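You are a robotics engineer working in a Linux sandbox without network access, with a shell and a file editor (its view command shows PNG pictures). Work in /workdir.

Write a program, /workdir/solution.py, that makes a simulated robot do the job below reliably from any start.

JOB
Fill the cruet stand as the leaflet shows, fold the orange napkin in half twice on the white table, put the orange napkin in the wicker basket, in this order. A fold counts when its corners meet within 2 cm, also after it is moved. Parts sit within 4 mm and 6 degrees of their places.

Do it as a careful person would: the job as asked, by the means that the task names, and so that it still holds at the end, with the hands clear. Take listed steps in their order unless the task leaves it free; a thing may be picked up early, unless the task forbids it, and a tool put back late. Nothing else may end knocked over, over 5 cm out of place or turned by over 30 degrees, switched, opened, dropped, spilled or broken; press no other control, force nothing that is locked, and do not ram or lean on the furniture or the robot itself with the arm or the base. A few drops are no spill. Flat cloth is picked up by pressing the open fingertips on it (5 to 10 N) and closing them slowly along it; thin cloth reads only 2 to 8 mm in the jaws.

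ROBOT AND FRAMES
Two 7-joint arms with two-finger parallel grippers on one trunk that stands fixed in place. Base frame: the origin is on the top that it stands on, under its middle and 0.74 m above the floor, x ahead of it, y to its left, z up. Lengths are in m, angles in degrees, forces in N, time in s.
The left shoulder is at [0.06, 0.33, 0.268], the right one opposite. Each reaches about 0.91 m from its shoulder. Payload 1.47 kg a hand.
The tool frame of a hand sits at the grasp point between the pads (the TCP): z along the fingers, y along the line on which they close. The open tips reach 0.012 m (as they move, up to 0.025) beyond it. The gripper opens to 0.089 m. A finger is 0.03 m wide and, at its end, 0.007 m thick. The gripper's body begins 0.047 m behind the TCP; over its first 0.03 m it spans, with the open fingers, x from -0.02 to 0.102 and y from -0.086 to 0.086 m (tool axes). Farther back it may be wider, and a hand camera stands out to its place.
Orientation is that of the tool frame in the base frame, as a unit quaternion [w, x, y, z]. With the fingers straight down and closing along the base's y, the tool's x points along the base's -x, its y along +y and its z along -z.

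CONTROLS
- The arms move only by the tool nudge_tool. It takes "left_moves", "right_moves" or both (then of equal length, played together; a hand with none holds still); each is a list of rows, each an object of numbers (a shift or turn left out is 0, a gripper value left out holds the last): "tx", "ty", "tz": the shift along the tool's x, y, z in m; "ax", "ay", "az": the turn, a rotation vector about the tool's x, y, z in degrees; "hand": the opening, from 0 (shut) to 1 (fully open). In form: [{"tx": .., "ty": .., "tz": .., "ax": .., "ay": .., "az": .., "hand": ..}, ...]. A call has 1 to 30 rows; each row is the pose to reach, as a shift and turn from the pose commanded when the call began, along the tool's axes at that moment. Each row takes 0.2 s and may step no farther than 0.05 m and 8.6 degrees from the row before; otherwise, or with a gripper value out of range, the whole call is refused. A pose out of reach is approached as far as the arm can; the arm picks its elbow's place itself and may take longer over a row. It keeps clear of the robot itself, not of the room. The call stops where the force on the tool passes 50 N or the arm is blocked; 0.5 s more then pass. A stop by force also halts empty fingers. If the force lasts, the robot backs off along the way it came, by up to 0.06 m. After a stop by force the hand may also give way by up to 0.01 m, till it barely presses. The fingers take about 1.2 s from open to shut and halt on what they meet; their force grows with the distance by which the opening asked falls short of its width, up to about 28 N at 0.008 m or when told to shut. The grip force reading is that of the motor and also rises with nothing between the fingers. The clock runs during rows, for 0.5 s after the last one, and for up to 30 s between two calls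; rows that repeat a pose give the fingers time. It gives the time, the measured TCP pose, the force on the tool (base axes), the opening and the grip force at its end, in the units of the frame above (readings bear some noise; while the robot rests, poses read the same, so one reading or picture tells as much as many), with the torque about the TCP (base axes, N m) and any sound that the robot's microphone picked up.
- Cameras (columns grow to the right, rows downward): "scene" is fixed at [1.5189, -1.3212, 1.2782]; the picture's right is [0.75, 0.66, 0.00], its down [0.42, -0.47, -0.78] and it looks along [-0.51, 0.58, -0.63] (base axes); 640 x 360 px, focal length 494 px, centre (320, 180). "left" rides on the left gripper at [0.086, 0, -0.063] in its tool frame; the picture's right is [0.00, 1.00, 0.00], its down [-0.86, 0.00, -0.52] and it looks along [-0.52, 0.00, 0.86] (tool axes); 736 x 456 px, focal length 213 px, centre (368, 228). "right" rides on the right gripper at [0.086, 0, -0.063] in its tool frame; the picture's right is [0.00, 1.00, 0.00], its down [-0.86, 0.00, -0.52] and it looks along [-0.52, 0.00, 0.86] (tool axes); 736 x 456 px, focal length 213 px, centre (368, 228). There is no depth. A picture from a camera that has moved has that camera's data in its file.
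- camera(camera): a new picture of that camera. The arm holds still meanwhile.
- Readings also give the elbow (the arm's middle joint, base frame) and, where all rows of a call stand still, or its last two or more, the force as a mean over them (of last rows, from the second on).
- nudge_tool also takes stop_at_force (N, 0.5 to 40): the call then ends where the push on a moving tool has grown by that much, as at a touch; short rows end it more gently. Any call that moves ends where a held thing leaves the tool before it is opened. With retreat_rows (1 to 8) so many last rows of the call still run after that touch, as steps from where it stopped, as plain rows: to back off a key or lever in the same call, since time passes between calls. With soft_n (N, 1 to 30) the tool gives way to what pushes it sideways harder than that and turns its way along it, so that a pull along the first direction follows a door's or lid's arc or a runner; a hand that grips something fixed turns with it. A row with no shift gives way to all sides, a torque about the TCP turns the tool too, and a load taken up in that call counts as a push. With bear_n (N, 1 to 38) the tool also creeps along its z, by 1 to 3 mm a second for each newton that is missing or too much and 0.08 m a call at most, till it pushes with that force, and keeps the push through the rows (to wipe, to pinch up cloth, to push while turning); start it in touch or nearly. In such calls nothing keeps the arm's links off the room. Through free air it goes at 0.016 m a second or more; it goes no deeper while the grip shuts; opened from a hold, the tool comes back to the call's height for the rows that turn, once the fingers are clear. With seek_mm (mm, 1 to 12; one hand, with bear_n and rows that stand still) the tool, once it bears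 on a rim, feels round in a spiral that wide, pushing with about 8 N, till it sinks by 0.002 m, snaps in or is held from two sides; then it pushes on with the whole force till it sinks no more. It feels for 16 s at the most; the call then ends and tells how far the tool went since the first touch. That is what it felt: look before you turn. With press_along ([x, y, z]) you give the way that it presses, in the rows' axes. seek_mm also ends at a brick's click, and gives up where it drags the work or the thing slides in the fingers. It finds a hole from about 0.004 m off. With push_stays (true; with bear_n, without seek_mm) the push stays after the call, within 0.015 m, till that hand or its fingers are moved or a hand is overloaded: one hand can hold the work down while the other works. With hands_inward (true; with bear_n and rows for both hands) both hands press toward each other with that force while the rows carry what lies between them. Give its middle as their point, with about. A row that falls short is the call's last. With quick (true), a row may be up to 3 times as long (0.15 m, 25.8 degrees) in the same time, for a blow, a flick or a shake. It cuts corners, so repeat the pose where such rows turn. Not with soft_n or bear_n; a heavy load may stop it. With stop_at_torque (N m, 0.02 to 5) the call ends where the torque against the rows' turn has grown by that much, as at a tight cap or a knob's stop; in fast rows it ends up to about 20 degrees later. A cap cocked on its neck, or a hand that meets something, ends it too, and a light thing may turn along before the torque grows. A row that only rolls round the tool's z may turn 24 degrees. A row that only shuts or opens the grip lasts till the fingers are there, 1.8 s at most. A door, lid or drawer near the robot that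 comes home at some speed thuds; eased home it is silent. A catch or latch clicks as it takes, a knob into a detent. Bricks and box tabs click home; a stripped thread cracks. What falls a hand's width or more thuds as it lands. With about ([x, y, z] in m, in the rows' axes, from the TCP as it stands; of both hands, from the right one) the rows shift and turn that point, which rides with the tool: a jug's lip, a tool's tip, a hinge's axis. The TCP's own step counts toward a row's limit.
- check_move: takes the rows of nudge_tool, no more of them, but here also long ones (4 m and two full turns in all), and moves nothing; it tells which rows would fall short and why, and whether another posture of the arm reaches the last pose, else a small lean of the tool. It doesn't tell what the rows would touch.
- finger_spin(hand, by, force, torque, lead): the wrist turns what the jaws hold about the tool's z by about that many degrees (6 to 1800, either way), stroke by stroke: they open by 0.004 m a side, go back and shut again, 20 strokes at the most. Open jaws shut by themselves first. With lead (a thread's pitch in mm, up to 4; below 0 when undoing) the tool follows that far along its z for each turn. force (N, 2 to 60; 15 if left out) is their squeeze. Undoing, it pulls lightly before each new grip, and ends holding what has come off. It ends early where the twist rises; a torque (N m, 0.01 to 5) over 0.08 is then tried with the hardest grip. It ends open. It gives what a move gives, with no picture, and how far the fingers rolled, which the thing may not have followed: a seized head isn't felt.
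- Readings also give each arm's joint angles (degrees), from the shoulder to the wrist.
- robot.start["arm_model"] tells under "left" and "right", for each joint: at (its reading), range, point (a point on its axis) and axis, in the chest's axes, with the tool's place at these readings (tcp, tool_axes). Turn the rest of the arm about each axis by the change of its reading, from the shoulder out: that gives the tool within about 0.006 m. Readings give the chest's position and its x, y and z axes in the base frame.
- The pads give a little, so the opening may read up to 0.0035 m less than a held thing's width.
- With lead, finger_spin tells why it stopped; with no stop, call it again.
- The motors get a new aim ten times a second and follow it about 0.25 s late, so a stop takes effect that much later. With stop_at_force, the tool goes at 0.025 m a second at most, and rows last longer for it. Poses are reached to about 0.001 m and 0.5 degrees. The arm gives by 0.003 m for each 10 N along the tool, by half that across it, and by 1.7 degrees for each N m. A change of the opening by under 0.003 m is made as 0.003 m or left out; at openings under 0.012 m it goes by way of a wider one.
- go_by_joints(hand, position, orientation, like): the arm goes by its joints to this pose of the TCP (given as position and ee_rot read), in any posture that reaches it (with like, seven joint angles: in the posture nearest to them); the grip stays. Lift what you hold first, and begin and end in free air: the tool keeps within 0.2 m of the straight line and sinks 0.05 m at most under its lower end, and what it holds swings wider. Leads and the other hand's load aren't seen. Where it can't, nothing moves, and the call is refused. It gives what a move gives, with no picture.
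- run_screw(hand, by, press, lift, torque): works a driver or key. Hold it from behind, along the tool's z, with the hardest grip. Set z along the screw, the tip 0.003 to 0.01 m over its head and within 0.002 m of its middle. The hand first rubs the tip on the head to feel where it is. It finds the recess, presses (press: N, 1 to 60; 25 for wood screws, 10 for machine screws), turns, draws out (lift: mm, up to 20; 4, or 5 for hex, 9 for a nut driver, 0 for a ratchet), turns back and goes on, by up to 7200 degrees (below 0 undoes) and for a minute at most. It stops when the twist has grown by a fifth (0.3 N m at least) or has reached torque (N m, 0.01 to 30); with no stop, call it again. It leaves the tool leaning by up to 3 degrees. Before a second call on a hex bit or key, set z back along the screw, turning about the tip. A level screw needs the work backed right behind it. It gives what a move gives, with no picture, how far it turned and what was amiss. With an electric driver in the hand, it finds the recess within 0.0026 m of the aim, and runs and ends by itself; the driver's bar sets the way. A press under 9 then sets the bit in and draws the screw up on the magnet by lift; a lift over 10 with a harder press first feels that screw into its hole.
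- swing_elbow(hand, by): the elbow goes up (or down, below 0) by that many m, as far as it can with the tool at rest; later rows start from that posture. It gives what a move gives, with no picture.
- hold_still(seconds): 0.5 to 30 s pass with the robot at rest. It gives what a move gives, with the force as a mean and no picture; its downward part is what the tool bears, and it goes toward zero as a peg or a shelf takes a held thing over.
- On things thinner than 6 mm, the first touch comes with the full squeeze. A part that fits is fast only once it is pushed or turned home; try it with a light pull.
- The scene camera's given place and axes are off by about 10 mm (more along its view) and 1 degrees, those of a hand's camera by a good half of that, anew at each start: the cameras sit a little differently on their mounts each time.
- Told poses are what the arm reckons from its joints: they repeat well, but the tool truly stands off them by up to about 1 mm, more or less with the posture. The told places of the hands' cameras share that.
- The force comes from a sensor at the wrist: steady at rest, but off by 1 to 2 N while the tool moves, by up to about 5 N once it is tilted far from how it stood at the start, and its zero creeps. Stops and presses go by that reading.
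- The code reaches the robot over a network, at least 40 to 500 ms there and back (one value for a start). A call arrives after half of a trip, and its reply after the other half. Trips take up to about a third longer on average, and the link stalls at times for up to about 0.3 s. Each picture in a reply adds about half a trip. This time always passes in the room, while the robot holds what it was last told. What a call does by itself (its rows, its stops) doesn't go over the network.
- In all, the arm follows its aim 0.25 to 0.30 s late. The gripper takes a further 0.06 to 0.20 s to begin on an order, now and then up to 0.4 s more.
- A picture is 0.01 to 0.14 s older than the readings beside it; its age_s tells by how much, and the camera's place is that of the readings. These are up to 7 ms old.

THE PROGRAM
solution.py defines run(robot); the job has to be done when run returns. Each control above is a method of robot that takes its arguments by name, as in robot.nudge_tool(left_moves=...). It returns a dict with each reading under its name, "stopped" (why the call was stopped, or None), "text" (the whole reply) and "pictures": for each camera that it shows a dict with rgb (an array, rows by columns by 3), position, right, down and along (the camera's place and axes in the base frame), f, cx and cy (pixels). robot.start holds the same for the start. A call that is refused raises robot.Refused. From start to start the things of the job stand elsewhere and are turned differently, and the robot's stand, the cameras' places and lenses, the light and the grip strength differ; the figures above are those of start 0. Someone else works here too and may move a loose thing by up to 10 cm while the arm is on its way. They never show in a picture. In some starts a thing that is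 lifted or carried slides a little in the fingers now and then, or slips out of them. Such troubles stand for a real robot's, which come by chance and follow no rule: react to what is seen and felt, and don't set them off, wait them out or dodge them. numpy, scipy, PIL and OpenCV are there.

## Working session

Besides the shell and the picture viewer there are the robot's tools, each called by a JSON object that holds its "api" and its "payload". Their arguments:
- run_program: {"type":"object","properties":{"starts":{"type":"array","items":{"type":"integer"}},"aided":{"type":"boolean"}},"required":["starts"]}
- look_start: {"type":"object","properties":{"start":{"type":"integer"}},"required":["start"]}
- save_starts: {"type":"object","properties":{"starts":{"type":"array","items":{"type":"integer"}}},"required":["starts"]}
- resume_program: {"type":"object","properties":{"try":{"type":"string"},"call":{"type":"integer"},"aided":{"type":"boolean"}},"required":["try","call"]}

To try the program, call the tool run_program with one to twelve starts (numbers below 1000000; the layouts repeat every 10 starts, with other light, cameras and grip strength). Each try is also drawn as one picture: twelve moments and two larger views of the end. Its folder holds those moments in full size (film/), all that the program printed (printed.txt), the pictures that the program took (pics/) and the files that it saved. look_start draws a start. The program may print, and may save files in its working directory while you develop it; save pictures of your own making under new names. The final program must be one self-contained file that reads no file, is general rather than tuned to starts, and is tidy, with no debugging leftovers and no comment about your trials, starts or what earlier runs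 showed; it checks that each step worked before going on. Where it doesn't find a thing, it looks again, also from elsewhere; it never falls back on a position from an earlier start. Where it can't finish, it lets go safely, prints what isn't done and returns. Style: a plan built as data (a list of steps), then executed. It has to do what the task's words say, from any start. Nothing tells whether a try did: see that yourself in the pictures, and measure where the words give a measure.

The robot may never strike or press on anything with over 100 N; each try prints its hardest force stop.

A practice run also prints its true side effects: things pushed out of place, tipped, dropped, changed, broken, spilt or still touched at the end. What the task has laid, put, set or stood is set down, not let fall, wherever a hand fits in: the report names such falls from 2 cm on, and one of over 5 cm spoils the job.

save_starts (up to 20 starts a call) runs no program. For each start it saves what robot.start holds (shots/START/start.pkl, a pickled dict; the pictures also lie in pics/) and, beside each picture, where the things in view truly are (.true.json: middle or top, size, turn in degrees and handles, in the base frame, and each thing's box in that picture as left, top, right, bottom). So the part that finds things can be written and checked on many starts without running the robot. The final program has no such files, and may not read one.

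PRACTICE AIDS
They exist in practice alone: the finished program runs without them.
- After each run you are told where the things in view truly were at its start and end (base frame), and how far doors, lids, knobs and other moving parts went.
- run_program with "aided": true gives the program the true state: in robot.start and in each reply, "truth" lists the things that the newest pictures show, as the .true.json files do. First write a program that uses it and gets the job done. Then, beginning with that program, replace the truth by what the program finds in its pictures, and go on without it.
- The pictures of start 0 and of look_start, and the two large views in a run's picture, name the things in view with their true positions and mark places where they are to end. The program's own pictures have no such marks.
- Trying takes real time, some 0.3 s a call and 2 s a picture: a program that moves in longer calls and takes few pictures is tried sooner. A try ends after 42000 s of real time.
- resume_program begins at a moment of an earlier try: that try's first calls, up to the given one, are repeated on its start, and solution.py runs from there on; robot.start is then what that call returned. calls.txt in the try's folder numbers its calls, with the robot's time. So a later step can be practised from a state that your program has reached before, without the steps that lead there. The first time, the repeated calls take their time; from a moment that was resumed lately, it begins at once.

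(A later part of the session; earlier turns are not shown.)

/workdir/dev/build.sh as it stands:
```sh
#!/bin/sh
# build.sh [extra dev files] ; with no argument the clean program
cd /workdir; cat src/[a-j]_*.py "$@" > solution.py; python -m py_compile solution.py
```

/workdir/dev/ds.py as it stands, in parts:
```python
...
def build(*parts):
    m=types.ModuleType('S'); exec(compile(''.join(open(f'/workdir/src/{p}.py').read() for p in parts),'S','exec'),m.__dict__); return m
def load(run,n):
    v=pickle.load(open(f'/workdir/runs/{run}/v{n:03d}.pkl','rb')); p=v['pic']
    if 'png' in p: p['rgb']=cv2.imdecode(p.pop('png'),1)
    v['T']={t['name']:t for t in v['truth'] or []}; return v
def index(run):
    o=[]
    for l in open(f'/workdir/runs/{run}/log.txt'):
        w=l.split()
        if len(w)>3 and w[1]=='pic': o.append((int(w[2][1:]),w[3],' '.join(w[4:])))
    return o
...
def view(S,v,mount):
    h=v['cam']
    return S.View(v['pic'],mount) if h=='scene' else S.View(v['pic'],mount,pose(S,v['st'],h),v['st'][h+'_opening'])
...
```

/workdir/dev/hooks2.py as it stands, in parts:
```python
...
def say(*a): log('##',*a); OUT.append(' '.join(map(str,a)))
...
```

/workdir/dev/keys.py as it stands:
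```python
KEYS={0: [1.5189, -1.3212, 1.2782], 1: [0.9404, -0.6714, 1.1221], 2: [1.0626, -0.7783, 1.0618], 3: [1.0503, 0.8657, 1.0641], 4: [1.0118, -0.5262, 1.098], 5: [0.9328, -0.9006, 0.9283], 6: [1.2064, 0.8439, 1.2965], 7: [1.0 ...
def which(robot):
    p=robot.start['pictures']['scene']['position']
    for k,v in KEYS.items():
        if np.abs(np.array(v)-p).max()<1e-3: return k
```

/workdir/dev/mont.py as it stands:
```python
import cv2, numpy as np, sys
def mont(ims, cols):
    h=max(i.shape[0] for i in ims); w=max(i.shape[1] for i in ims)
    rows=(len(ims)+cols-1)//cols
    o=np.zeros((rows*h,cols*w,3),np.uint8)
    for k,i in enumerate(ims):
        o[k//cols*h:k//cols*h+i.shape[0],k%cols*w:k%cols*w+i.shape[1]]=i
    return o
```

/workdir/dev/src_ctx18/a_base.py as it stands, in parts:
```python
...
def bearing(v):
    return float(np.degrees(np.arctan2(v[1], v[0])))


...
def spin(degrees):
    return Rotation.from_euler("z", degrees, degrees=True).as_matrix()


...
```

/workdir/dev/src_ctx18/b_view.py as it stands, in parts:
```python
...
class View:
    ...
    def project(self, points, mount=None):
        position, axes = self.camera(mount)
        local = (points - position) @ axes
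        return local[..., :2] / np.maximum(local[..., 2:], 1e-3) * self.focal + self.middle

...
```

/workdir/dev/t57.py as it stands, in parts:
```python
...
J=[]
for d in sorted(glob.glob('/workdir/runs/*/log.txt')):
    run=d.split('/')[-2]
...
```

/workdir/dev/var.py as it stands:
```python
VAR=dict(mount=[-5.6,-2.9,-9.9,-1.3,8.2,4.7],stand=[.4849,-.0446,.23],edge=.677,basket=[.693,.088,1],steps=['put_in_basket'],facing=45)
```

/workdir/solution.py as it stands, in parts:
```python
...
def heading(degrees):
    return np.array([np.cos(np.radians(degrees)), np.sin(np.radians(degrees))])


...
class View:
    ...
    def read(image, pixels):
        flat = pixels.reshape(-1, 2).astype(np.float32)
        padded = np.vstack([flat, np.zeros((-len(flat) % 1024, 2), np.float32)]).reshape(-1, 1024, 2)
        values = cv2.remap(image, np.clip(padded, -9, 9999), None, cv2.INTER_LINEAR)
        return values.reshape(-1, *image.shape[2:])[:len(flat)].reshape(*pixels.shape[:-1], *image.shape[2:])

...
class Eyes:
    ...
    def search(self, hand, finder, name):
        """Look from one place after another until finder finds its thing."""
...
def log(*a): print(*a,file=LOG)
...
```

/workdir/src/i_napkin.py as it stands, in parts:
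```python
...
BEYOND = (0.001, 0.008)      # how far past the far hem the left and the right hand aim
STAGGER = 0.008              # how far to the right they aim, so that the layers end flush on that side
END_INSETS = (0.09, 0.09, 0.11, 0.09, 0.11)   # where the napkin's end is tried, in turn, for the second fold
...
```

```bash
cd /workdir; cat > dev/t59.py <<'E'
import glob,re,os
for d in sorted(glob.glob('/workdir/runs/*/log.txt')):
    run=d.split('/')[-2]; L=[l[3:].strip() for l in open(d) if l.startswith('## ')]
    s=open(os.path.dirname(d)+'/solution.py').read()
    m=re.search(r'DOUBLE_HEM = Pinch\((.*?)\)\)',s); st=re.search(r'STAGGER = ([\d.]+)',s)
    i=[k for k,l in enumerate(L) if l.startswith('F1')]
    if not i or not m: continue
    o=[]
    for l in L[i[0]+1:]:
        if l.startswith('F2'): break
        if l.startswith('o '): o.append(l.split()[1])
    if o: print(run[:3],run[9:],m.group(1).replace(' ','')[:22],st and st.group(1),L[i[0]][3:-2],*o)
E
python dev/t59.py | awk '{k=$3" "$4; if(k!=p) print "--",k; p=k; $3="";$4=""; printf "%s; ", $0}' | sed 's/  */ /g' | cut -c1-1500; cat dev/e32.py
```

```text
-- 0.044,0.008,0.0013,0.0 None
029 0 R (-11,6) L (1,-9) 4.4; 029 12 R (-14,1) L (6,-16) 5.3; 029 3 R (-15,0) L (8,-13) 4.3; 029 4 R (-4,6) L (6,-9) 2.7 2.5 3.2; 029 5 R (-12,3) L (4,-9) 4.0; 029 6 R (-15,0) L (10,-17) 5.3; 029 8 R (-14,1) L (9,-15) 5.1; 030 0 R (-5,1) L (14,-13) 4.4; 030 1 R (-14,-1) L (8,-14) 3.2 4.9; 030 12 R (-10,0) L (13,-14) 4.5; 030 13 R (12,9,15) L (-30,-7) 4.0; 030 2 R (-3,6,8) L (9,-9) 2.4 1.9 1.9 1.9; 030 3 R (-8,1) L (8,-11) 2.0 2.0 2.7 2.3; 030 5 R (-10,0) L (12,-12) 4.8; 030 6 R (-6,4) L (7,-9) 3.5 3.3 4.0; 030 7 R (-8,4) L (7,-9,10) 2.4 2.0 2.0 2.0; 030 8 R (-10,3) L (7,-7,8) 3.2 3.5 4.1; 030 9 R (-7,5) L (9,-7) 2.0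 2.4 2.4 2.0; -- 0.044,0.008,0.0013,0.0 0.012
031 0 R (5,14) L (3,-2) 2.4 2.4 10.8 12.4 2.4 4.0 2.4 3.2 3.2 3.2 2.8 2.8 2.4 2.8; 031 1 R (-13,5) L (6,-10) 4.6 11.9 3.2 2.1 2.4 2.4 2.1 2.4 2.8 11.5 10.5 2.8 3.5; 031 12 R (-1,16) L (-5,2) 2.7 11.2 2.7 2.7 12.0 3.2 12.5 2.7 2.0 2.5 2.7 3.2 2.5 2.7; 031 13 R (11,12,10) L (-37,-13,13) 4.0 2.9 2.9 2.5 12.0 4.4 11.6 3.2 3.6 4.4 2.1 2.9; 031 2 R (-2,14) L (-4,1) 1.9 2.4 2.4 9.1 3.1 1.9 3.1 11.5 2.4 2.4 1.9 2.9 1.9 10.8; 031 3 R (-6,6) L (3,-4) 2.0 2.0 3.9 2.0 2.3 2.7 6.6 2.0 9.0 3.9 9.4 2.7; 031 5 R (-5,10) L (0,-4) 5.6 10.3 2.9 11.5 10.8 1.9 2.4 1.9 2.9 4.0 2.9 2.9; 031 6 R (0,14) L (-4,1) 2.4 2.9 2.4 2.9 2.9 3.3 3.5 4.0 11.7 3.3 2.4 2.4 2.4 2.0; 031 7 R (-4,10) L (3,-7) 4.4 2.0 2.4 2.4 2.8 2.0 2.4 3.2 3.2 4.0 2.8 2.8; 031 8 R (-2,13) L (-2,0) 1.9 2.4 11.6 11.1 2.4 2.4 1.9 2.4 2.4 10.0 2.4 2.4 2.7 2.7; 031 9 R (-2,13) L (-4,0) 2.4 2.4 2.7 2.7 2.0 2.4 10.4 2.7 2.0 2.7 2.4 12.8 2.7 2.0; -- 0.045,0.008,0.0014,6,( 0.006
037 0 R (-4,6) L (4,-4) 4.0; 037 1 R (-2,6) L (3,1) 3.8; 037 12 R (-8,4) L (2,-3) 4.0; 037 13 R (28,22) L (-35,6,13) 10.4 2.9 10.4 10.8; 037 2 R (-7,6) L (2,-1) 4.3; 037 3 R (1,10) L (-3,5) 8.6 2.3 2.7 2.3; 037 4 R (-11,4,7) L (2,-5) 3.5 4.0; 037 5 R (-2,9) L (-1,3) 11.2 9.6 4.0; 037 6 R (-10,6,8) L (1,-4) 7.7; 037 7 R (-8,8) L (-5,1) 3.6; 037 8 R (-15,4,8) L (-1,-4) 4.1; 037 9 R (-2,11,9) L (-4,5) 2.4 2.7 3.2 2.7; -- 0.041,0.008,0.0014,6,( 0.009
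042 0 R (-8,-1) L (12,-9) 4.0; 042 1 R (-8,1) L (8,-6) 3.8; 042 12 R (-7,3) L (7,-5) 4.0; 042 13 R (-7,1) L (14,-9,10) 4.0; 042 2 R (-5,4) L (6,-5) 6.7; 042 3 R (-4,6) L (5,-2) 3.1 3.5 3.5 9.7 4.3; 042 4 R (-5,2) L (10,-5) 4.0; 042 5 R (-9,2) L (8,-7) 4.0; 042 6 R (-6,2) L (9,-7) 3.5 4.0; 042 7 R (-8,4) L (5,-5) 3.6; 042 8 R (-8,4,6) L (4,-4) 4.1; 042 9 R (-2,9) L (1,-1) 8.0; 043 0 R (-4,4) L (6,-5) 4.0; 043 1 R (-2,4) L (9,-5) 3.8; 043 12 R (-4,5,7) L (7,-4) 4.0; 043 13 R (-9,-2) L (12,-8) 4.4; 043 2 R (-3,7,9) L (4,-1) 11.5 2.9 2.9 2.4 3.1; 043 3 R (-8,1,7) L (10,-6) 4.3; 043 4 R (-6,3) L (3,-2) 4.0; 043 5 R (0,11,8) L (-1,4) 2.9 2.9 2.9 2.9 3.2; 043 6 R (-11,-1) L (11,-9) 4.8; 043 7 R (-4,6) L (3,-1) 3.6; 043 8 R (-13,1) L (6,-6) 4.3; 043 9 R (-8,5) L (-1,-1) 4.0; -- 0.041,0.008,0.0014,6,( 0.008
048 2 R (-8,4) L (5,-5) 3.6; 048 21 R (-9,6) L (-1,-1) 4.1; 048 23 R (-5,5) L (5,-3) 4.4; 048 27 R (-7,4) L (3,-2) 4.0; 048 29 R (-15,5) L (-5,-2) 4.0; 048 30 R (-7,4) L (3,-3) 3.6; 048 38 R (-11,4) L (2,-5) 4.0; 048 39 R (-3,6) L (4,-1) 4.5; 048 5 R (-5,4) L (5,-4) 5.3; 048 6 R (-8,4) L (4,-3) 4.0; 053 13 R (8,-4) L (29,-12) 4.4; 053 24 R (-4,2) L (7,-4) 4.4; 053 29 R (-4,5) L (4,-3) 4.0; 053 30 R (-5,4,8) L (9,-3) 4.1; 053 38 R (-4,5) L (5,-3) 4.0; 053 39 R (-5,5) L (5,-4) 4.0; 053 41 R (-3,5) L (6,-3) 4.4; 053 42 R (-1,6) L (5,-2) 4.8; 053 43 R (-3,4) L (10,-5) 4.1; 053 45 R (-7,3) L (4,-4) 4.0; 053 46 R (-8,4) L (3,-4) 4.6; 060 107 R (0,6,8) L (6,-2) 12.1 11.2 12.4 10.1 3.6; 061 107 R (0,6,8) L (6,-2) 4.0; -- 0.044,0.008,0.0014,6,( 0.008
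062 107 R (0,6,8) L (6,-2) 3.6; 063 107 R (0,6,8) L (6,-2) 2.9 4.0; 064 107 R (0,6,8) L (6,-2) 12.1 11.5 3.6; 065 107 R (0,6,8) L (6,-2) 12.4 10.4 10.8; 066 107 R (0,6,8) L (6,-2) 9.2; 080 107 R (0,6,8) L (6,-2) 4.0; 081 107 R (0,6,8) L (6,-2) 4.0; 087 50 R (0,6) L (5,-1) 12.5 13.3 10.4 2.9 2.9; 087 51 R (-2,4) L (9,-3) 4.0; 087 52 R (0,5) L (6,-2) 4.1; 087 53 R (-2,9,9) L (11,-4) 3.9; 087 54 R (2,6) L (8,-1) 12.5 12.7 11.7 4.4; 087 56 R (-8,2) L (6,-6) 4.0; 087 57 R (-8,2) L (6,-5) 4.3; 087 59 R (-9,2) L (3,-3) 4.0; 

Cruets.survey=lambda s:None; Cruets.put_in_stand=lambda s,c:None
_ps=Fingers.pinch
def _pinch(s,p,at,inward):
    r=_ps(s,p,at,inward)
    if p is not SINGLE_HEM: EYES[0].look('left')
    log('## table',s.table)
    return r
Fingers.pinch=_pinch
_sp=Fingers.spread
def _spread(s,hands,f,o):
    if o>0.035: EYES[0].look('left')
    _sp(s,hands,f,o)
Fingers.spread=_spread
```

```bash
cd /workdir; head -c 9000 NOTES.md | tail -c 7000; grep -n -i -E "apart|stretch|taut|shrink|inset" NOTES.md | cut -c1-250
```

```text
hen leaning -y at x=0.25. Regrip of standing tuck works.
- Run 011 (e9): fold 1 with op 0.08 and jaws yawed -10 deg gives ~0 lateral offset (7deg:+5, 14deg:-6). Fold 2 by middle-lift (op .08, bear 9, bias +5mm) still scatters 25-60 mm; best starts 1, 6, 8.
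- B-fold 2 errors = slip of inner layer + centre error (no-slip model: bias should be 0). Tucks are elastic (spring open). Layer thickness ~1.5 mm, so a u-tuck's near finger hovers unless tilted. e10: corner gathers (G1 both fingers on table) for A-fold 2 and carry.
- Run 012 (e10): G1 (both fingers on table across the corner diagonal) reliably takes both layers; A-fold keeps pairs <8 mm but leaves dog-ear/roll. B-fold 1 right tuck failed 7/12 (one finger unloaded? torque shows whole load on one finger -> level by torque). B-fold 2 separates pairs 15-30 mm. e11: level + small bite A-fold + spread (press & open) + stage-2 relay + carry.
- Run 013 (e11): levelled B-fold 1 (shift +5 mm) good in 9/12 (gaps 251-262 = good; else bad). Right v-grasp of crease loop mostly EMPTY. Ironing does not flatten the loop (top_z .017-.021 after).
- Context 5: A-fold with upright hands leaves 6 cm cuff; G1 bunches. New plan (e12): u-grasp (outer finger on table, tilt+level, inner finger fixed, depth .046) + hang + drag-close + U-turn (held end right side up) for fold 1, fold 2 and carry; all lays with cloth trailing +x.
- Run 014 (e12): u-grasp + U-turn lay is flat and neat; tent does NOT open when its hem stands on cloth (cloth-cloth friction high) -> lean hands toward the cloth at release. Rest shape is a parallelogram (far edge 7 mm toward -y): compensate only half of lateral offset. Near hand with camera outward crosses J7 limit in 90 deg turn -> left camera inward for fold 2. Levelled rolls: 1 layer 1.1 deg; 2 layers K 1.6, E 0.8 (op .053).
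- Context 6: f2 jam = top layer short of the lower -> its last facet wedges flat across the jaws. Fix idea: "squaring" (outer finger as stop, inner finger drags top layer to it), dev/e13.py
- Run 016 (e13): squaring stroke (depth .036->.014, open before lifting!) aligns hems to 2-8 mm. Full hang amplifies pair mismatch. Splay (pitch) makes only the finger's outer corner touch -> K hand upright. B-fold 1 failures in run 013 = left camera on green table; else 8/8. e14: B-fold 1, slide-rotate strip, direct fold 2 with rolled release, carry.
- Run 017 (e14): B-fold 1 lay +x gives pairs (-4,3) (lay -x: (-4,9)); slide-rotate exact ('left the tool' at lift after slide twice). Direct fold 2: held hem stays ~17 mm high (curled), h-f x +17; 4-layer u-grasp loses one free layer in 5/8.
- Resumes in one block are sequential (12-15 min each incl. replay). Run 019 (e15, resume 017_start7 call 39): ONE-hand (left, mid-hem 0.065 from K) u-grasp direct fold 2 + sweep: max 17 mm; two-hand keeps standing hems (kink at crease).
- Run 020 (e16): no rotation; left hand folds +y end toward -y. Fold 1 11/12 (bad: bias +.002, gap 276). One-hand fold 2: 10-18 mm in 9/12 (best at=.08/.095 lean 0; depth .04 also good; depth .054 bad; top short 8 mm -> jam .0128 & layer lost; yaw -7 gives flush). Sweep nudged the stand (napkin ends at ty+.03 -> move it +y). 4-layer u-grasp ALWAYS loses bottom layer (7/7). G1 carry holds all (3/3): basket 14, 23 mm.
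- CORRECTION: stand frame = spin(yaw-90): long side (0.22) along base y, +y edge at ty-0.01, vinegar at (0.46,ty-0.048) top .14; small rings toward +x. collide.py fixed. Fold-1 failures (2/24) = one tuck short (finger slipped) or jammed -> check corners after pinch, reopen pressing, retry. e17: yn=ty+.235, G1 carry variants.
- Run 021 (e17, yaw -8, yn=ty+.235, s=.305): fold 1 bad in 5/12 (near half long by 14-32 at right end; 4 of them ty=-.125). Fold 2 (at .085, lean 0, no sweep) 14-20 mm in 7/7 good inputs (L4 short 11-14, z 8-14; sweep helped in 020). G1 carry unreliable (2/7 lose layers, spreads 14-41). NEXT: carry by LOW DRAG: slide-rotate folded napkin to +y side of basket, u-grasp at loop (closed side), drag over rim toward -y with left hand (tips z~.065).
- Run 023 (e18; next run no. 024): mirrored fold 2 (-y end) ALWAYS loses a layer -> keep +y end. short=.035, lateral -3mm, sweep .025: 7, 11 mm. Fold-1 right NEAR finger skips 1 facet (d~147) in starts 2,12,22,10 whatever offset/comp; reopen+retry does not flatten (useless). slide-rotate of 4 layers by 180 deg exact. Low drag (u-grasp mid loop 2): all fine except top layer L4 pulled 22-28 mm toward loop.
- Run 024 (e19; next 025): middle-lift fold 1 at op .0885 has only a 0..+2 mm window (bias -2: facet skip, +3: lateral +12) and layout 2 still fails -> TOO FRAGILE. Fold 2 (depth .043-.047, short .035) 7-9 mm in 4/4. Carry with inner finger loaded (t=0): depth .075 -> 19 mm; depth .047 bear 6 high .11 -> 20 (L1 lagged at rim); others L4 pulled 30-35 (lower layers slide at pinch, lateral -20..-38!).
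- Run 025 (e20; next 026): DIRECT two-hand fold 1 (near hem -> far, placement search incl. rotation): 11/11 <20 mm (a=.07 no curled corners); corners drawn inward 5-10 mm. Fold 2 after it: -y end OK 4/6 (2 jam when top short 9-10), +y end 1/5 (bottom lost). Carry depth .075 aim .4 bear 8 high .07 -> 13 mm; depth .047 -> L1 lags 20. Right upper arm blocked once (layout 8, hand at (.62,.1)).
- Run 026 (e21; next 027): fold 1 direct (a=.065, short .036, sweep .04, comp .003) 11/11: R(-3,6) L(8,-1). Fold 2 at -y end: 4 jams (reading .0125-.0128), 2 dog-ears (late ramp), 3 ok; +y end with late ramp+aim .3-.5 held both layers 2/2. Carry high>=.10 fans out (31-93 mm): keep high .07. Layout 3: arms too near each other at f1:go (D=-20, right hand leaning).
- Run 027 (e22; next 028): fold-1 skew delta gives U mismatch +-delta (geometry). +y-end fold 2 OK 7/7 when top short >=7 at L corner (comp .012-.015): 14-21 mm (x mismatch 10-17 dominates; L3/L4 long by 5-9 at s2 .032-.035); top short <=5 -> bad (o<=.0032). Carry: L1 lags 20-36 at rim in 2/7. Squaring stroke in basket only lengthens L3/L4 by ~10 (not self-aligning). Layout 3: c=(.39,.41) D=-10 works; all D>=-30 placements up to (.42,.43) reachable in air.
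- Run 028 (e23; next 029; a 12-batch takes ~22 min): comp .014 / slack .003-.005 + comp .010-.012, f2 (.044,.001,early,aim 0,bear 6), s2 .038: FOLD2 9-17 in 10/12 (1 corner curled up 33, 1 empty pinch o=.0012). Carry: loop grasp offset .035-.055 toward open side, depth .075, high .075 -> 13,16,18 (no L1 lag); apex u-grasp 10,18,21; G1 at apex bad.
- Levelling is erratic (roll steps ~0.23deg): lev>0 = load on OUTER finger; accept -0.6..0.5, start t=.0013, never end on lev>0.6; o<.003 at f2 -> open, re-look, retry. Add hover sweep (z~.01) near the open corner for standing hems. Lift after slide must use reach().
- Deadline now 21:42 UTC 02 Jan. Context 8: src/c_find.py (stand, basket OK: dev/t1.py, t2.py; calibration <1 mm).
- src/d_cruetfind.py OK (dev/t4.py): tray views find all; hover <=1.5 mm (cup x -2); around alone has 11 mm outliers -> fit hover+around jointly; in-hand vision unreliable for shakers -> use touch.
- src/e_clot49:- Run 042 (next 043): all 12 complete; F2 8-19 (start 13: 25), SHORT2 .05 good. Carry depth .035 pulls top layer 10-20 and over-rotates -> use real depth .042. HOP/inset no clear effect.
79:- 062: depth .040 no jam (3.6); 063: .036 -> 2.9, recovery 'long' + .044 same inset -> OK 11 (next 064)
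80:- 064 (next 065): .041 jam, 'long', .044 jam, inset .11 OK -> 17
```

```bash
cd /workdir/dev; cat t49.py t51.py; for s in 51 52 56; do echo $s; python t49.py 087_start$s; done 2>&1 | cut -c1-150
```

```text
from ds import *
import os
S=build('a_base')
for a in sys.argv[1:]:
  for d in sorted(glob.glob('/workdir/runs/'+a+'_start*')):
    run=os.path.basename(d); o=[]
    ix=[n for n,c,t in index(run) if c=='scene' and ('note' in t or '_draw_in' in t)]
    if not ix: continue
    for n in ix:
        v=load(run,n); C=np.array(v['T']['orange napkin']['own_corners']); b=np.array(v['T']['wicker basket']['centre'])
        if n==ix[0]: top=C[:,2].argmax() if len(sys.argv)>99 else None; op=v['st']['left_opening']
        tip=S.tip_of(pose(S,v['st'],'left')); a_=S.bearing(C.mean(0)[:2]-tip[:2])-45
        o.append((tip[1]-b[1],(C-C.mean(0))@S.spin(a_),a_,C[:,2].mean()))
    top=0 if '101' in run else int(np.linalg.norm(o[-1][1][:,:2],axis=1).argmax())
    print(run[:3],run[9:],'o%.1f'%(op*1000),*['%d:a%d(%d,%d)'%(1000*y,a_,*(c[top,:2]*4000/3)) for y,c,a_,z in o])
from ds import *
import os,re,ast
S=build('a_base')
rows=[]
for a in sys.argv[1:]:
  for d in sorted(glob.glob('/workdir/runs/'+a+'_start*')):
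    run=os.path.basename(d); ix=index(run)
    pre=[n for n,c,t in ix if 'put_in_basket' in t and '_hem_close' in t]
    if not pre: continue
    f=[n for n,c,t in ix if 'fold_once' in t and '_hem_close' in t][-1]
    C=np.array(load(run,f)['T']['orange napkin']['own_corners']); IX=[int(np.argmax((C-C.mean(0))[:,:2]@S.spin(-15)[:2,:2]@np.array(q))) for q in [(-1,-1),(-1,1),(1,-1),(1,1)]]
    o=[]
    for n in (pre[-1],[n for n,c,t in ix if c=='left'][-1]):
        T=load(run,n)['T']['orange napkin']; C=np.array(T['own_corners'])[IX]; a_=S.bearing(C.mean(0)[:2]-T['centre'][:2])-45
        o.append(((C[2]-C[[0,1,3]])@S.spin(a_))[:,:2]*1000)
    P=open(d+'/printed.txt').read(); op=re.findall(r'\| o ([\d.]+)',P)
    rows.append(o); f=lambda m:' '.join('(%3d,%3d)'%tuple(v) for v in m)
    print(run[1:3],'%3s'%run[9:],'%4s'%op[-1],f(o[0]),'->',f(o[1]-o[0]))
R=np.array(rows); np.save('/tmp/R.npy',R); print('median pre',np.median(R[:,0],0).round().tolist(),'shift',np.median(R[:,1]-R[:,0],0).round().tolist())
51
52
56
```

```bash
cd /workdir/dev; cat > t60.py <<'E'
# L4 minus the mean of L1,L2 and L4 minus L3, in the napkin's frame, at each picture of put_in_basket
from ds import *
import os,re
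S=build('a_base')
for a in sys.argv[1:]:
  for d in sorted(glob.glob('/workdir/runs/'+a+'_start*')):
    run=os.path.basename(d); ix=index(run)
    pre=[n for n,c,t in ix if 'put_in_basket' in t and '_hem_close' in t]
    if not pre: continue
    f=[n for n,c,t in ix if 'fold_once' in t and '_hem_close' in t][-1]
    C=np.array(load(run,f)['T']['orange napkin']['own_corners']); IX=[int(np.argmax((C-C.mean(0))[:,:2]@S.spin(-15)[:2,:2]@np.array(q))) for q in [(-1,-1),(-1,1),(1,-1),(1,1)]]
    o=[]
    for n in [pre[-1]]+[n for n,c,t in ix if n>pre[-1] and c=='scene'][::2]+[ix[-1][0]]:
        T=load(run,n)['T']['orange napkin']; C=np.array(T['own_corners'])[IX]; a_=S.bearing(C.mean(0)[:2]-T['centre'][:2])-45
        D=(C[2]-C[[0,1,3]])@S.spin(a_)*1000
        o.append('a%d(%d,%d|%d,%d)'%(a_,*D[1:].mean(0)[:2],*D[0,:2]))
    P=open(d+'/printed.txt').read(); op=re.findall(r'\| o ([\d.]+)',P)
    print(run[1:3],run[9:],'o',op[-1],*o,'MAX',re.findall(r'BASKET.*MAX (\d+)',P))
E
python t60.py 087 053 048 079 080 081 084 085
```

```text
87 51 o 2.9 a41(1,-2|2,-7) a43(1,-3|2,-9) a34(2,-4|2,-10) a38(-3,-4|3,-10) a21(-8,2|9,-5) a16(-13,-1|4,-10) MAX ['19']
87 52 o 13.7 a40(-3,-1|-2,-5) a39(0,-1|0,-4) a31(0,0|0,-3) a40(0,-1|0,-3) a26(9,-8|8,-6) a18(7,-9|8,-6) MAX ['14']
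87 53 o 3.6 a43(3,-1|2,-7) a45(3,-1|2,-6) a46(1,-7|0,-12) a50(0,-9|0,-13) a28(-10,-15|5,-18) a22(-9,-4|6,-11) MAX ['18']
87 54 o 3.6 a47(-3,0|-2,-3) a48(-1,0|1,-2) a40(-2,0|0,-2) a48(2,0|2,-2) a37(7,-4|6,-3) a25(4,-1|5,-2) MAX ['6']
87 56 o 12.0 a43(1,-1|6,-7) a42(3,0|8,-6) a39(3,0|8,-5) a43(8,-2|11,-8) a40(13,-11|16,-13) a26(10,-9|14,-10) MAX ['18']
87 57 o 3.5 a40(2,1|9,-5) a39(3,0|10,-6) a28(3,-2|10,-4) a32(4,-6|10,-5) a19(7,-2|11,-3) a14(1,-4|9,-2) MAX ['11']
87 59 o 4.4 a39(0,-2|9,-5) a38(1,-2|9,-5) a29(0,-2|9,-4) a24(2,-6|10,-4) a17(11,-4|16,-4) a7(3,-10|12,-5) MAX ['13']
53 13 o 3.2 a44(6,-12|-5,-11) a6(4,-19|-4,-18) MAX ['30']
53 24 o 11.2 a46(3,-2|1,-6) a6(9,-23|8,-8) MAX ['26']
53 29 o 2.9 a39(1,1|4,-3) a-9(1,-2|6,-3) MAX ['7']
53 30 o 10.8 a46(1,0|1,-5) a8(1,-8|5,-3) MAX ['10']
53 38 o 3.6 a51(1,1|3,-3) a9(2,-4|7,-3) MAX ['8']
53 39 o 12.5 a39(2,1|4,-5) a0(11,-11|11,-8) MAX ['17']
53 41 o 3.5 a42(-1,2|2,-4) a8(-2,-2|3,-2) MAX ['6']
53 42 o 3.2 a39(2,3|1,-4) a8(-6,3|1,-5) MAX ['13']
53 43 o 3.1 a45(2,1|2,-7) a9(0,-5|3,-11) MAX ['12']
53 45 o 10.8 a48(2,1|6,-6) a16(-3,-1|2,-4) MAX ['8']
53 46 o 11.5 a41(3,5|7,-3) a0(10,-4|11,-4) MAX ['12']
48 2 o 3.1 a38(0,0|6,-6) a-11(2,-1|8,1) MAX ['9']
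48 21 o 2.8 a41(0,4|10,-5) a15(-3,-2|5,-12) MAX ['15']
48 23 o 10.0 a44(2,0|5,-5) a9(-1,-3|3,-2) MAX ['5']
48 27 o 2.7 a38(0,0|6,-6) a-2(0,-4|8,-1) MAX ['9']
48 29 o 3.6 a40(5,1|15,-2) a-6(7,-9|17,-3) MAX ['17']
48 30 o 4.8 a45(2,0|7,-5) a1(14,-14|16,-5) MAX ['22']
48 38 o 2.6 a50(4,3|13,-7) a11(8,-6|13,-16) MAX ['21']
48 39 o 12.5 a40(1,0|3,-5) a-3(14,-16|13,-14) MAX ['22']
48 5 o 2.9 a49(1,-2|3,-5) a6(-1,-4|0,-1) MAX ['6']
48 6 o 10.3 a43(1,1|7,-6) a6(0,-2|6,-3) MAX ['7']Traceback (most recent call last):
  File "/workdir/dev/t60.py", line 10, in <module>
    f=[n for n,c,t in ix if 'fold_once' in t and '_hem_close' in t][-1]
      ~~~~~~~~~~~~~~~~~~~~~~~~~~~~~~~~~~~~~~~~~~~~~~~~~~~~~~~~~~~~~^^^^
IndexError: list index out of range
```

```bash
cd /workdir; cat dev/e37.py; cat dev/b101; cat dev/v.sh
```

```text
def run(robot):
    arms=Arms(robot); eyes=Eyes(arms); eyes.mounts['left'][:]=np.array(VAR['mount'])/1000; eyes.table_edge=VAR['edge']; eyes.stand=np.array(VAR['stand'])
    N=Napkin(arms,eyes); eyes.look('left'); eyes.look('scene'); IX.extend([3,2,0,1]); exec(VAR.get('pre',''),globals())
    eyes.basket=np.array(VAR['basket'])
    N.middle=np.array(tr('orange napkin')['centre'][:2]); N.facing=VAR.get('facing',0)
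    try:
        if VAR['steps'][0]=='fold_again':
            N.cloth=N.see(); n=own(); say('F1 R',_f((n[0]-n[2])@spin(N.cloth.turn)),'L',_f((n[1]-n[3])@spin(N.cloth.turn)),'|')
        for s in VAR['steps']: getattr(N,s)()
    except Trouble as e: say(e)
    print(*OUT)
dict(mount=[-5.6,-2.9,-9.9,-1.3,8.2,4.7],stand=[.4849,-.0446,.23],edge=.677,basket=[.693,.088,1]
#!/bin/sh
# v.sh experiment 'dict(...)'
cd /workdir; echo "VAR=$2" > dev/var.py; dev/build.sh dev/hooks2.py dev/keys.py dev/var.py dev/$1.py
```

```bash
cd /workdir; ls runs/057_start100 | head; tail -12 runs/057_start100/calls.txt | cut -c1-200; cat dev/t39.py | head -30; sed -n '/def put_in_basket/,$p' dev/src_ctx17/i_napkin.py
```

```text
calls.txt
film
film.png
pics
printed.txt
solution.py
251 535.2 s nudge_tool
252 537.4 s nudge_tool
253 541.0 s nudge_tool
254 543.2 s nudge_tool
255 545.3 s nudge_tool
256 548.7 s nudge_tool
257 551.9 s nudge_tool
258 555.1 s nudge_tool
259 557.5 s nudge_tool
260 559.9 s nudge_tool
261 563.3 s nudge_tool
262 563.8 s camera
import sys,re,glob,pickle,numpy as np
rows=[]
for run in sys.argv[1].split(','):
  for d in sorted(glob.glob(f'../runs/{run}_start*')):
    try: L=open(d+'/log.txt').read().splitlines()
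    except: continue
    ix=[i for i,l in enumerate(L) if 'put_in_basket/take/pinch/_level' in l]
    if not ix: continue
    i=ix[-1]; lv=L[i]; sw=L[i+1]; ea=L[i+2]
    P=lambda l:np.array(eval(re.search(r'L\d+ (\[.*?\])',l).group(1)))
    o=lambda l:float(re.search(r' o([\d.]+)',l).group(1))
    own=[l for l in L[:i] if l.startswith('## see')][-1]
    n=np.array(eval(own.split('own ')[1]))
    a,b=P(lv),P(sw); inward=(b-a)[:2]; inward/=np.linalg.norm(inward)
    inner=a[:2]+inward*o(lv)/2
    turn=float(re.search(r'\] (-?[\d.]+) \[',own).group(1)); dg=np.radians(turn+45); u=np.array([np.cos(dg),np.sin(dg)]); v=np.array([-u[1],u[0]])
    try: res=re.search(r'BASKET.*MAX (\d+)',open(d+'/printed.txt').read()).group(1); f2=re.search(r'F2 .*?MAX (\d+)',open(d+'/printed.txt').read()).group(1)
    except: res=f2='-'
    D=[(1000*(n[k,:2]-inner)@u) for k in (2,0,1,3)]; S=[(1000*(n[k,:2]-inner)@v) for k in (2,0,1,3)]
    rows.append((np.mean(D),f"{d[8:]:12s} o{1000*o(ea):5.1f} dist {np.round(D).astype(int)} side {np.round(S).astype(int)} lev{len(ix)} z{1000*a[2]:.1f} {f2}->{res}"))
for r in sorted(rows): print(r[1])
    def put_in_basket(self):
        """Take the napkin by the corner where its creases meet, and draw it in over the rim."""
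        arms, hand = self.arms, self.hand
        for _ in range(4):
            basket = self.see_basket()
            frame = spin(basket[2])[:2, :2]
            cloth = self.bring(self.see(0.17), np.r_[basket[:2] + frame @ [0.0, 0.292], basket[2] + 40], 0.17)
            forward = heading(cloth.turn - 135)
            corner = cloth.corner(-1, -1)
            corner = corner + forward * ((cloth.rim - corner) @ forward).max()
            basket_stays = np.linalg.norm((self.see_basket() - basket)[:2]) < 0.008
            if basket_stays and self.take(CLOSED_CORNER, cloth, {hand: corner}, -forward, cloth.turn - 45):
                break
        else:
            raise Trouble("the folded napkin could not be picked up")
        grip, via = tip_of(arms.pose(hand))[:2], basket[:2] + frame @ [0.03, 0.07]
        diagonal = heading(basket[2] - 135)
        end = basket[:2] + diagonal * (0.132 - CLOSED_CORNER.depth)

        def at(place, height, turned=1.0):
            return reaching(hand, np.r_[place, height], cloth.turn - 45 + turned * (basket[2] - cloth.turn))

        arms.move(hand, at(grip, 0.04, 0), step=0.008)
        arms.move(hand, at(grip + 0.01 * forward, OVER_RIM, 0), at((grip + via) / 2, OVER_RIM, 0),
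                  at(via, OVER_RIM, 0.6), at(end - 0.075 * diagonal, OVER_RIM), step=0.012)
        arms.move(hand, at(end - 0.025 * diagonal, 0.05), at(end, 0.018), step=0.01)
        self.fingers.spread([hand], diagonal, 0.036)
        rim, _ = napkin_rim(self.eyes.look_down(hand, basket[:2], 0.2), basket[:2])
        if rim is None or box_distance((rim - basket[:2]) @ frame, BASKET_HALF).max() > 0.005:
            raise Trouble("the napkin does not lie inside the basket")
```

```bash
cd /workdir/dev; sed -i "s#if 'put_in_basket/take/pinch/_level' in l#if 'put_in_basket' in l and 'pinch/_level' in l#" t39.py; python t39.py 042,043,048,053,087 2>&1 | cut -c1-110
```

```text
087_start54  o  3.6 dist [173 177 179 174] side [8 9 3 9] lev1 z23.3 8->6
043_start3   o  3.5 dist [179 178 176 173] side [ 3 13  1 13] lev1 z23.1 12->10
053_start30  o 10.8 dist [178 181 178 175] side [ 2  7 -2  7] lev3 z23.2 8->10
048_start23  o 10.0 dist [179 179 177 176] side [-5  3 -6 -1] lev1 z22.6 9->5
053_start24  o 11.2 dist [178 181 179 176] side [ 2  8  2 10] lev1 z23.5 8->26
048_start27  o  2.7 dist [179 179 180 179] side [-6  4 -9 -5] lev1 z22.8 12->9
053_start39  o 12.5 dist [181 181 178 178] side [ 0  7 -2  4] lev4 z23.3 9->17
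048_start39  o 12.5 dist [180 181 180 178] side [3 9 3 6] lev2 z23.4 7->22
043_start4   o 10.7 dist [181 180 179 179] side [-3  6 -4 -1] lev1 z23.3 10->8
053_start41  o  3.5 dist [180 181 180 178] side [ 7 12  1  7] lev2 z23.0 11->6
043_start12  o  3.2 dist [180 181 180 178] side [3 9 1 7] lev4 z21.8 7->5
043_start0   o  3.2 dist [181 181 180 178] side [ 5 11  2  9] lev5 z23.4 8->7
053_start45  o 10.8 dist [182 182 179 178] side [ 1 10 -1  4] lev1 z23.7 11->8
048_start2   o  3.1 dist [181 180 180 180] side [ 5 14  3  8] lev3 z23.5 12->9
048_start6   o 10.3 dist [182 181 180 180] side [ 3 13  0  5] lev2 z23.4 11->7
048_start30  o  4.8 dist [182 181 181 181] side [-5  4 -5 -1] lev1 z23.4 9->22
053_start46  o 11.5 dist [185 182 178 179] side [-4  4 -8 -3] lev4 z23.5 12->12
048_start5   o  2.9 dist [181 182 182 180] side [1 6 0 7] lev3 z23.4 7->6
043_start8   o  3.5 dist [184 180 180 180] side [-4 10 -6  3] lev2 z23.3 16->10
043_start13  o  2.9 dist [183 183 181 178] side [-2 10  3 16] lev1 z25.1 18->25
053_start29  o  2.9 dist [183 182 181 180] side [3 9 0 6] lev2 z23.2 9->7
043_start7   o  8.8 dist [182 182 182 181] side [-5  4 -6 -3] lev2 z22.9 9->8
053_start38  o  3.6 dist [183 182 182 180] side [2 7 0 5] lev3 z23.3 8->8
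043_start6   o  2.9 dist [184 183 181 179] side [ 0 14 -1 11] lev2 z23.2 14->24
043_start9   o  3.6 dist [183 181 182 183] side [-2  7 -5 -5] lev1 z22.9 12->11
053_start43  o  3.1 dist [183 186 182 179] side [ 4 11 -1 10] lev1 z23.0 12->12
087_start57  o  3.5 dist [186 183 184 183] side [ 3 14  0  8] lev1 z23.7 14->11
087_start52  o 13.7 dist [181 186 186 182] side [6 9 2 7] lev1 z23.5 6->14
087_start59  o  4.4 dist [184 181 185 186] side [ 1 11  0  5] lev3 z23.5 11->13
042_start9   o 12.4 dist [183 187 184 184] side [ 3 11 -6 -5] lev1 z23.6 17->16
087_start56  o 12.0 dist [185 186 185 184] side [ 0 10 -2  6] lev3 z23.9 12->18
053_start42  o  3.2 dist [187 189 184 181] side [5 9 1 6] lev3 z23.1 10->13
048_start21  o  2.8 dist [188 184 184 186] side [-1 11 -4 -4] lev2 z22.6 14->15
042_start3   o 12.1 dist [185 185 188 186] side [-3  3 -3  1] lev3 z24.2 8->12
048_start38  o  2.6 dist [190 185 183 186] side [-5 10 -6 -2] lev3 z23.3 16->21
042_start13  o  3.6 dist [184 184 191 186] side [-6  3  0 17] lev5 z26.0 25->43
043_start1   o  3.2 dist [188 190 185 183] side [ 0  4 -5  2] lev1 z22.4 10->12
048_start29  o  3.6 dist [192 182 184 190] side [-1 12  4  1] lev2 z23.1 16->17
042_start12  o 11.5 dist [188 187 187 186] side [ 1 10 -4  4] lev2 z22.8 13->11
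087_start51  o  2.9 dist [186 190 188 185] side [ 5 12  3 12] lev2 z23.5 9->19
042_start2   o  3.6 dist [188 187 188 188] side [ 6 14 -1  6] lev2 z24.3 14->14
042_start7   o  3.6 dist [188 187 188 187] side [ 2 12 -4  2] lev3 z23.6 16->14
042_start1   o  7.3 dist [190 188 187 186] side [-1 13 -2  8] lev2 z23.3 16->20
087_start53  o  3.6 dist [188 191 189 183] side [ 2  9  1 11] lev1 z23.6 11->18
042_start5   o  2.9 dist [189 188 188 187] side [ 4 16  1 10] lev3 z24.1 19->22
042_start4   o 10.0 dist [188 189 190 185] side [ 4 15  4 13] lev5 z24.0 11->16
042_start8   o  3.2 dist [188 188 189 189] side [ 5 12  0  5] lev3 z24.1 12->13
042_start6   o  3.5 dist [186 187 192 191] side [ 2  6 -1  9] lev2 z24.1 10->27
053_start13  o  3.2 dist [184 196 195 181] side [-5 -1 -7 22] lev3 z25.0 31->30
042_start0   o 13.6 dist [191 190 191 188] side [-1 14  1 16] lev5 z24.4 17->26
```

```bash
cd /workdir; sed -i 's/^STAGGER = 0.008 /STAGGER = 0.01  /' src/i_napkin.py; grep -n "^STAGGER" src/i_napkin.py
cat > dev/e50.py <<'E'

def variant(depth,lean,old=False,high=0.056):
    global CLOSED_CORNER,WAY_IN
    CLOSED_CORNER=CLOSED_CORNER._replace(depth=depth); k=depth-0.04
    W=[(x,y,h+high-0.056,s,l*lean/25) for x,y,h,s,l in WAY0[:-1]]+[WAY0[-1]]
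    if old: W=[(0.008,0.17,high,-5,lean*.8),(0.015,0.14,high,-5,lean),(0.022,0.105,high,-17,lean),(0.03,0.07,high,-29,lean),(0.009,0.029,high,-37,lean),(-0.012,-0.012,high,-45,lean),(-0.047,-0.047,0.05,-45,lean/2),(-0.063,-0.063,0.018,-45,0)]
    for i in (-1,-2):
        x,y,h,s,l=W[i]; d=heading(W[-1][3]+90)*k; W[i]=(x+d[0],y+d[1],h,s,l)
    WAY_IN=tuple(W); say('VAR',depth,lean,old,high,'|')
WAY0=WAY_IN
E
cat > dev/w.sh <<'E'
#!/bin/sh
# w.sh bench 'variant args' : carry bench
cd /workdir; echo "VAR=$(cat dev/$1),steps=['put_in_basket'],facing=45,pre='variant($2)')" > dev/var.py; dev/build.sh dev/hooks2.py dev/keys.py dev/var.py dev/e50.py dev/e37.py
E
chmod +x dev/w.sh; dev/w.sh b101 '.056,0'; tail -22 solution.py | head -5
```

```text
7:STAGGER = 0.01               # how far to the right they aim, so that the layers end flush on that side

def variant(depth,lean,old=False,high=0.056):
    global CLOSED_CORNER,WAY_IN
    CLOSED_CORNER=CLOSED_CORNER._replace(depth=depth); k=depth-0.04
    W=[(x,y,h+high-0.056,s,l*lean/25) for x,y,h,s,l in WAY0[:-1]]+[WAY0[-1]]
```

{"api": "resume_program", "payload": {"try": "057_start101", "call": 262, "aided": true}}

```text
start 101: the program ran to its end; ended at 521 s after 41 calls; force stops 0; side effects: none; picture: runs/088_start101/film.png
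truly, at the start (base frame, m): cruet stand middle [0.485, -0.045, 0.082], turned 90.0 degrees; table oil bottle middle [0.684, -0.261, 0.068], turned 88.0 degrees; green sauce bottle middle [0.774, -0.265, 0.068], turned 88.0 degrees; table vinegar bottle middle [0.594, -0.257, 0.068], turned 88.0 degrees; table salt shaker middle [0.646, -0.334, 0.037], turned 88.0 degrees; table pepper shaker middle [0.786, -0.34, 0.037], turned 88.0 degrees; table paprika shaker middle [0.576, -0.331, 0.037], turned 88.0 degrees; toothpick holder middle [0.716, -0.337, 0.037], turned 88.0 degrees; orange napkin middle [0.612, 0.437, 0.0], its own corners [[0.8, 0.272, 0.001], [0.774, 0.615, 0.001], [0.433, 0.595, 0.001], [0.459, 0.253, 0.001]], 100% lying open; white table top [0.39, 0.075, 0.0], turned 90.0 degrees; wicker basket inside top [0.693, 0.088, 0.004], turned 91.0 degrees; cruet leaflet middle [0.27, -0.297, 0.133], turned 90.0 degrees
truly, at the end (base frame, m): cruet stand middle [0.486, -0.045, 0.082], turned 90.0 degrees; table oil bottle middle [0.462, -0.116, 0.078], turned 81.0 degrees; green sauce bottle middle [0.461, -0.044, 0.078], turned 82.0 degrees; table vinegar bottle middle [0.462, 0.028, 0.078], turned 80.0 degrees; table salt shaker middle [0.527, -0.128, 0.047], turned 88.0 degrees; table pepper shaker middle [0.528, -0.073, 0.047], turned 81.0 degrees; table paprika shaker middle [0.527, -0.017, 0.047], turned 83.0 degrees; toothpick holder middle [0.528, 0.039, 0.047], turned 89.0 degrees; orange napkin middle [0.666, 0.087, 0.01], its own corners [[0.661, 0.193, 0.007], [0.678, 0.203, 0.006], [0.678, 0.203, 0.008], [0.657, 0.194, 0.006]], 26% lying open; white table top [0.39, 0.075, 0.0], turned 90.0 degrees; wicker basket inside top [0.693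, 0.088, 0.004], turned 91.0 degrees; wicker basket middle [0.693, 0.088, 0.019], turned 91.0 degrees; cruet leaflet middle [0.27, -0.297, 0.133], turned 90.0 degrees; brown cruet tray middle [0.682, -0.294, 0.006], turned 88.0 degrees
VAR 0.056 0 False 0.056 | o 3.5  BASKET (-4,1) (17,10) (17,10) MAX 22 z 47 | the napkin hangs over the basket's rim
```

```bash
cd /workdir/dev; python - <<'E'
from ds import *
run='088_start101'; ix=index(run)
sc=[n for n,c,t in ix if c=='scene' and '_draw_in' in t]; L=[]
S=build('a_base','b_view')
for n in sc[1:]:
    v=load(run,n); V=view(S,v,np.zeros(6)); c=V.project(np.array([.69,.15,.02])).astype(int)
    L.append(cv2.resize(v['pic']['rgb'][c[1]-50:c[1]+40,c[0]-70:c[0]+70,::-1],None,fx=2.5,fy=2.5,interpolation=cv2.INTER_CUBIC))
L.append(cv2.resize(load(run,ix[-1][0])['pic']['rgb'][80:330,180:570,::-1],(350,225)))
cv2.imwrite('/tmp/a.png',np.vstack([np.hstack(L[:4]),np.hstack(L[4:8])]))
E
```

```text
(no output)
```

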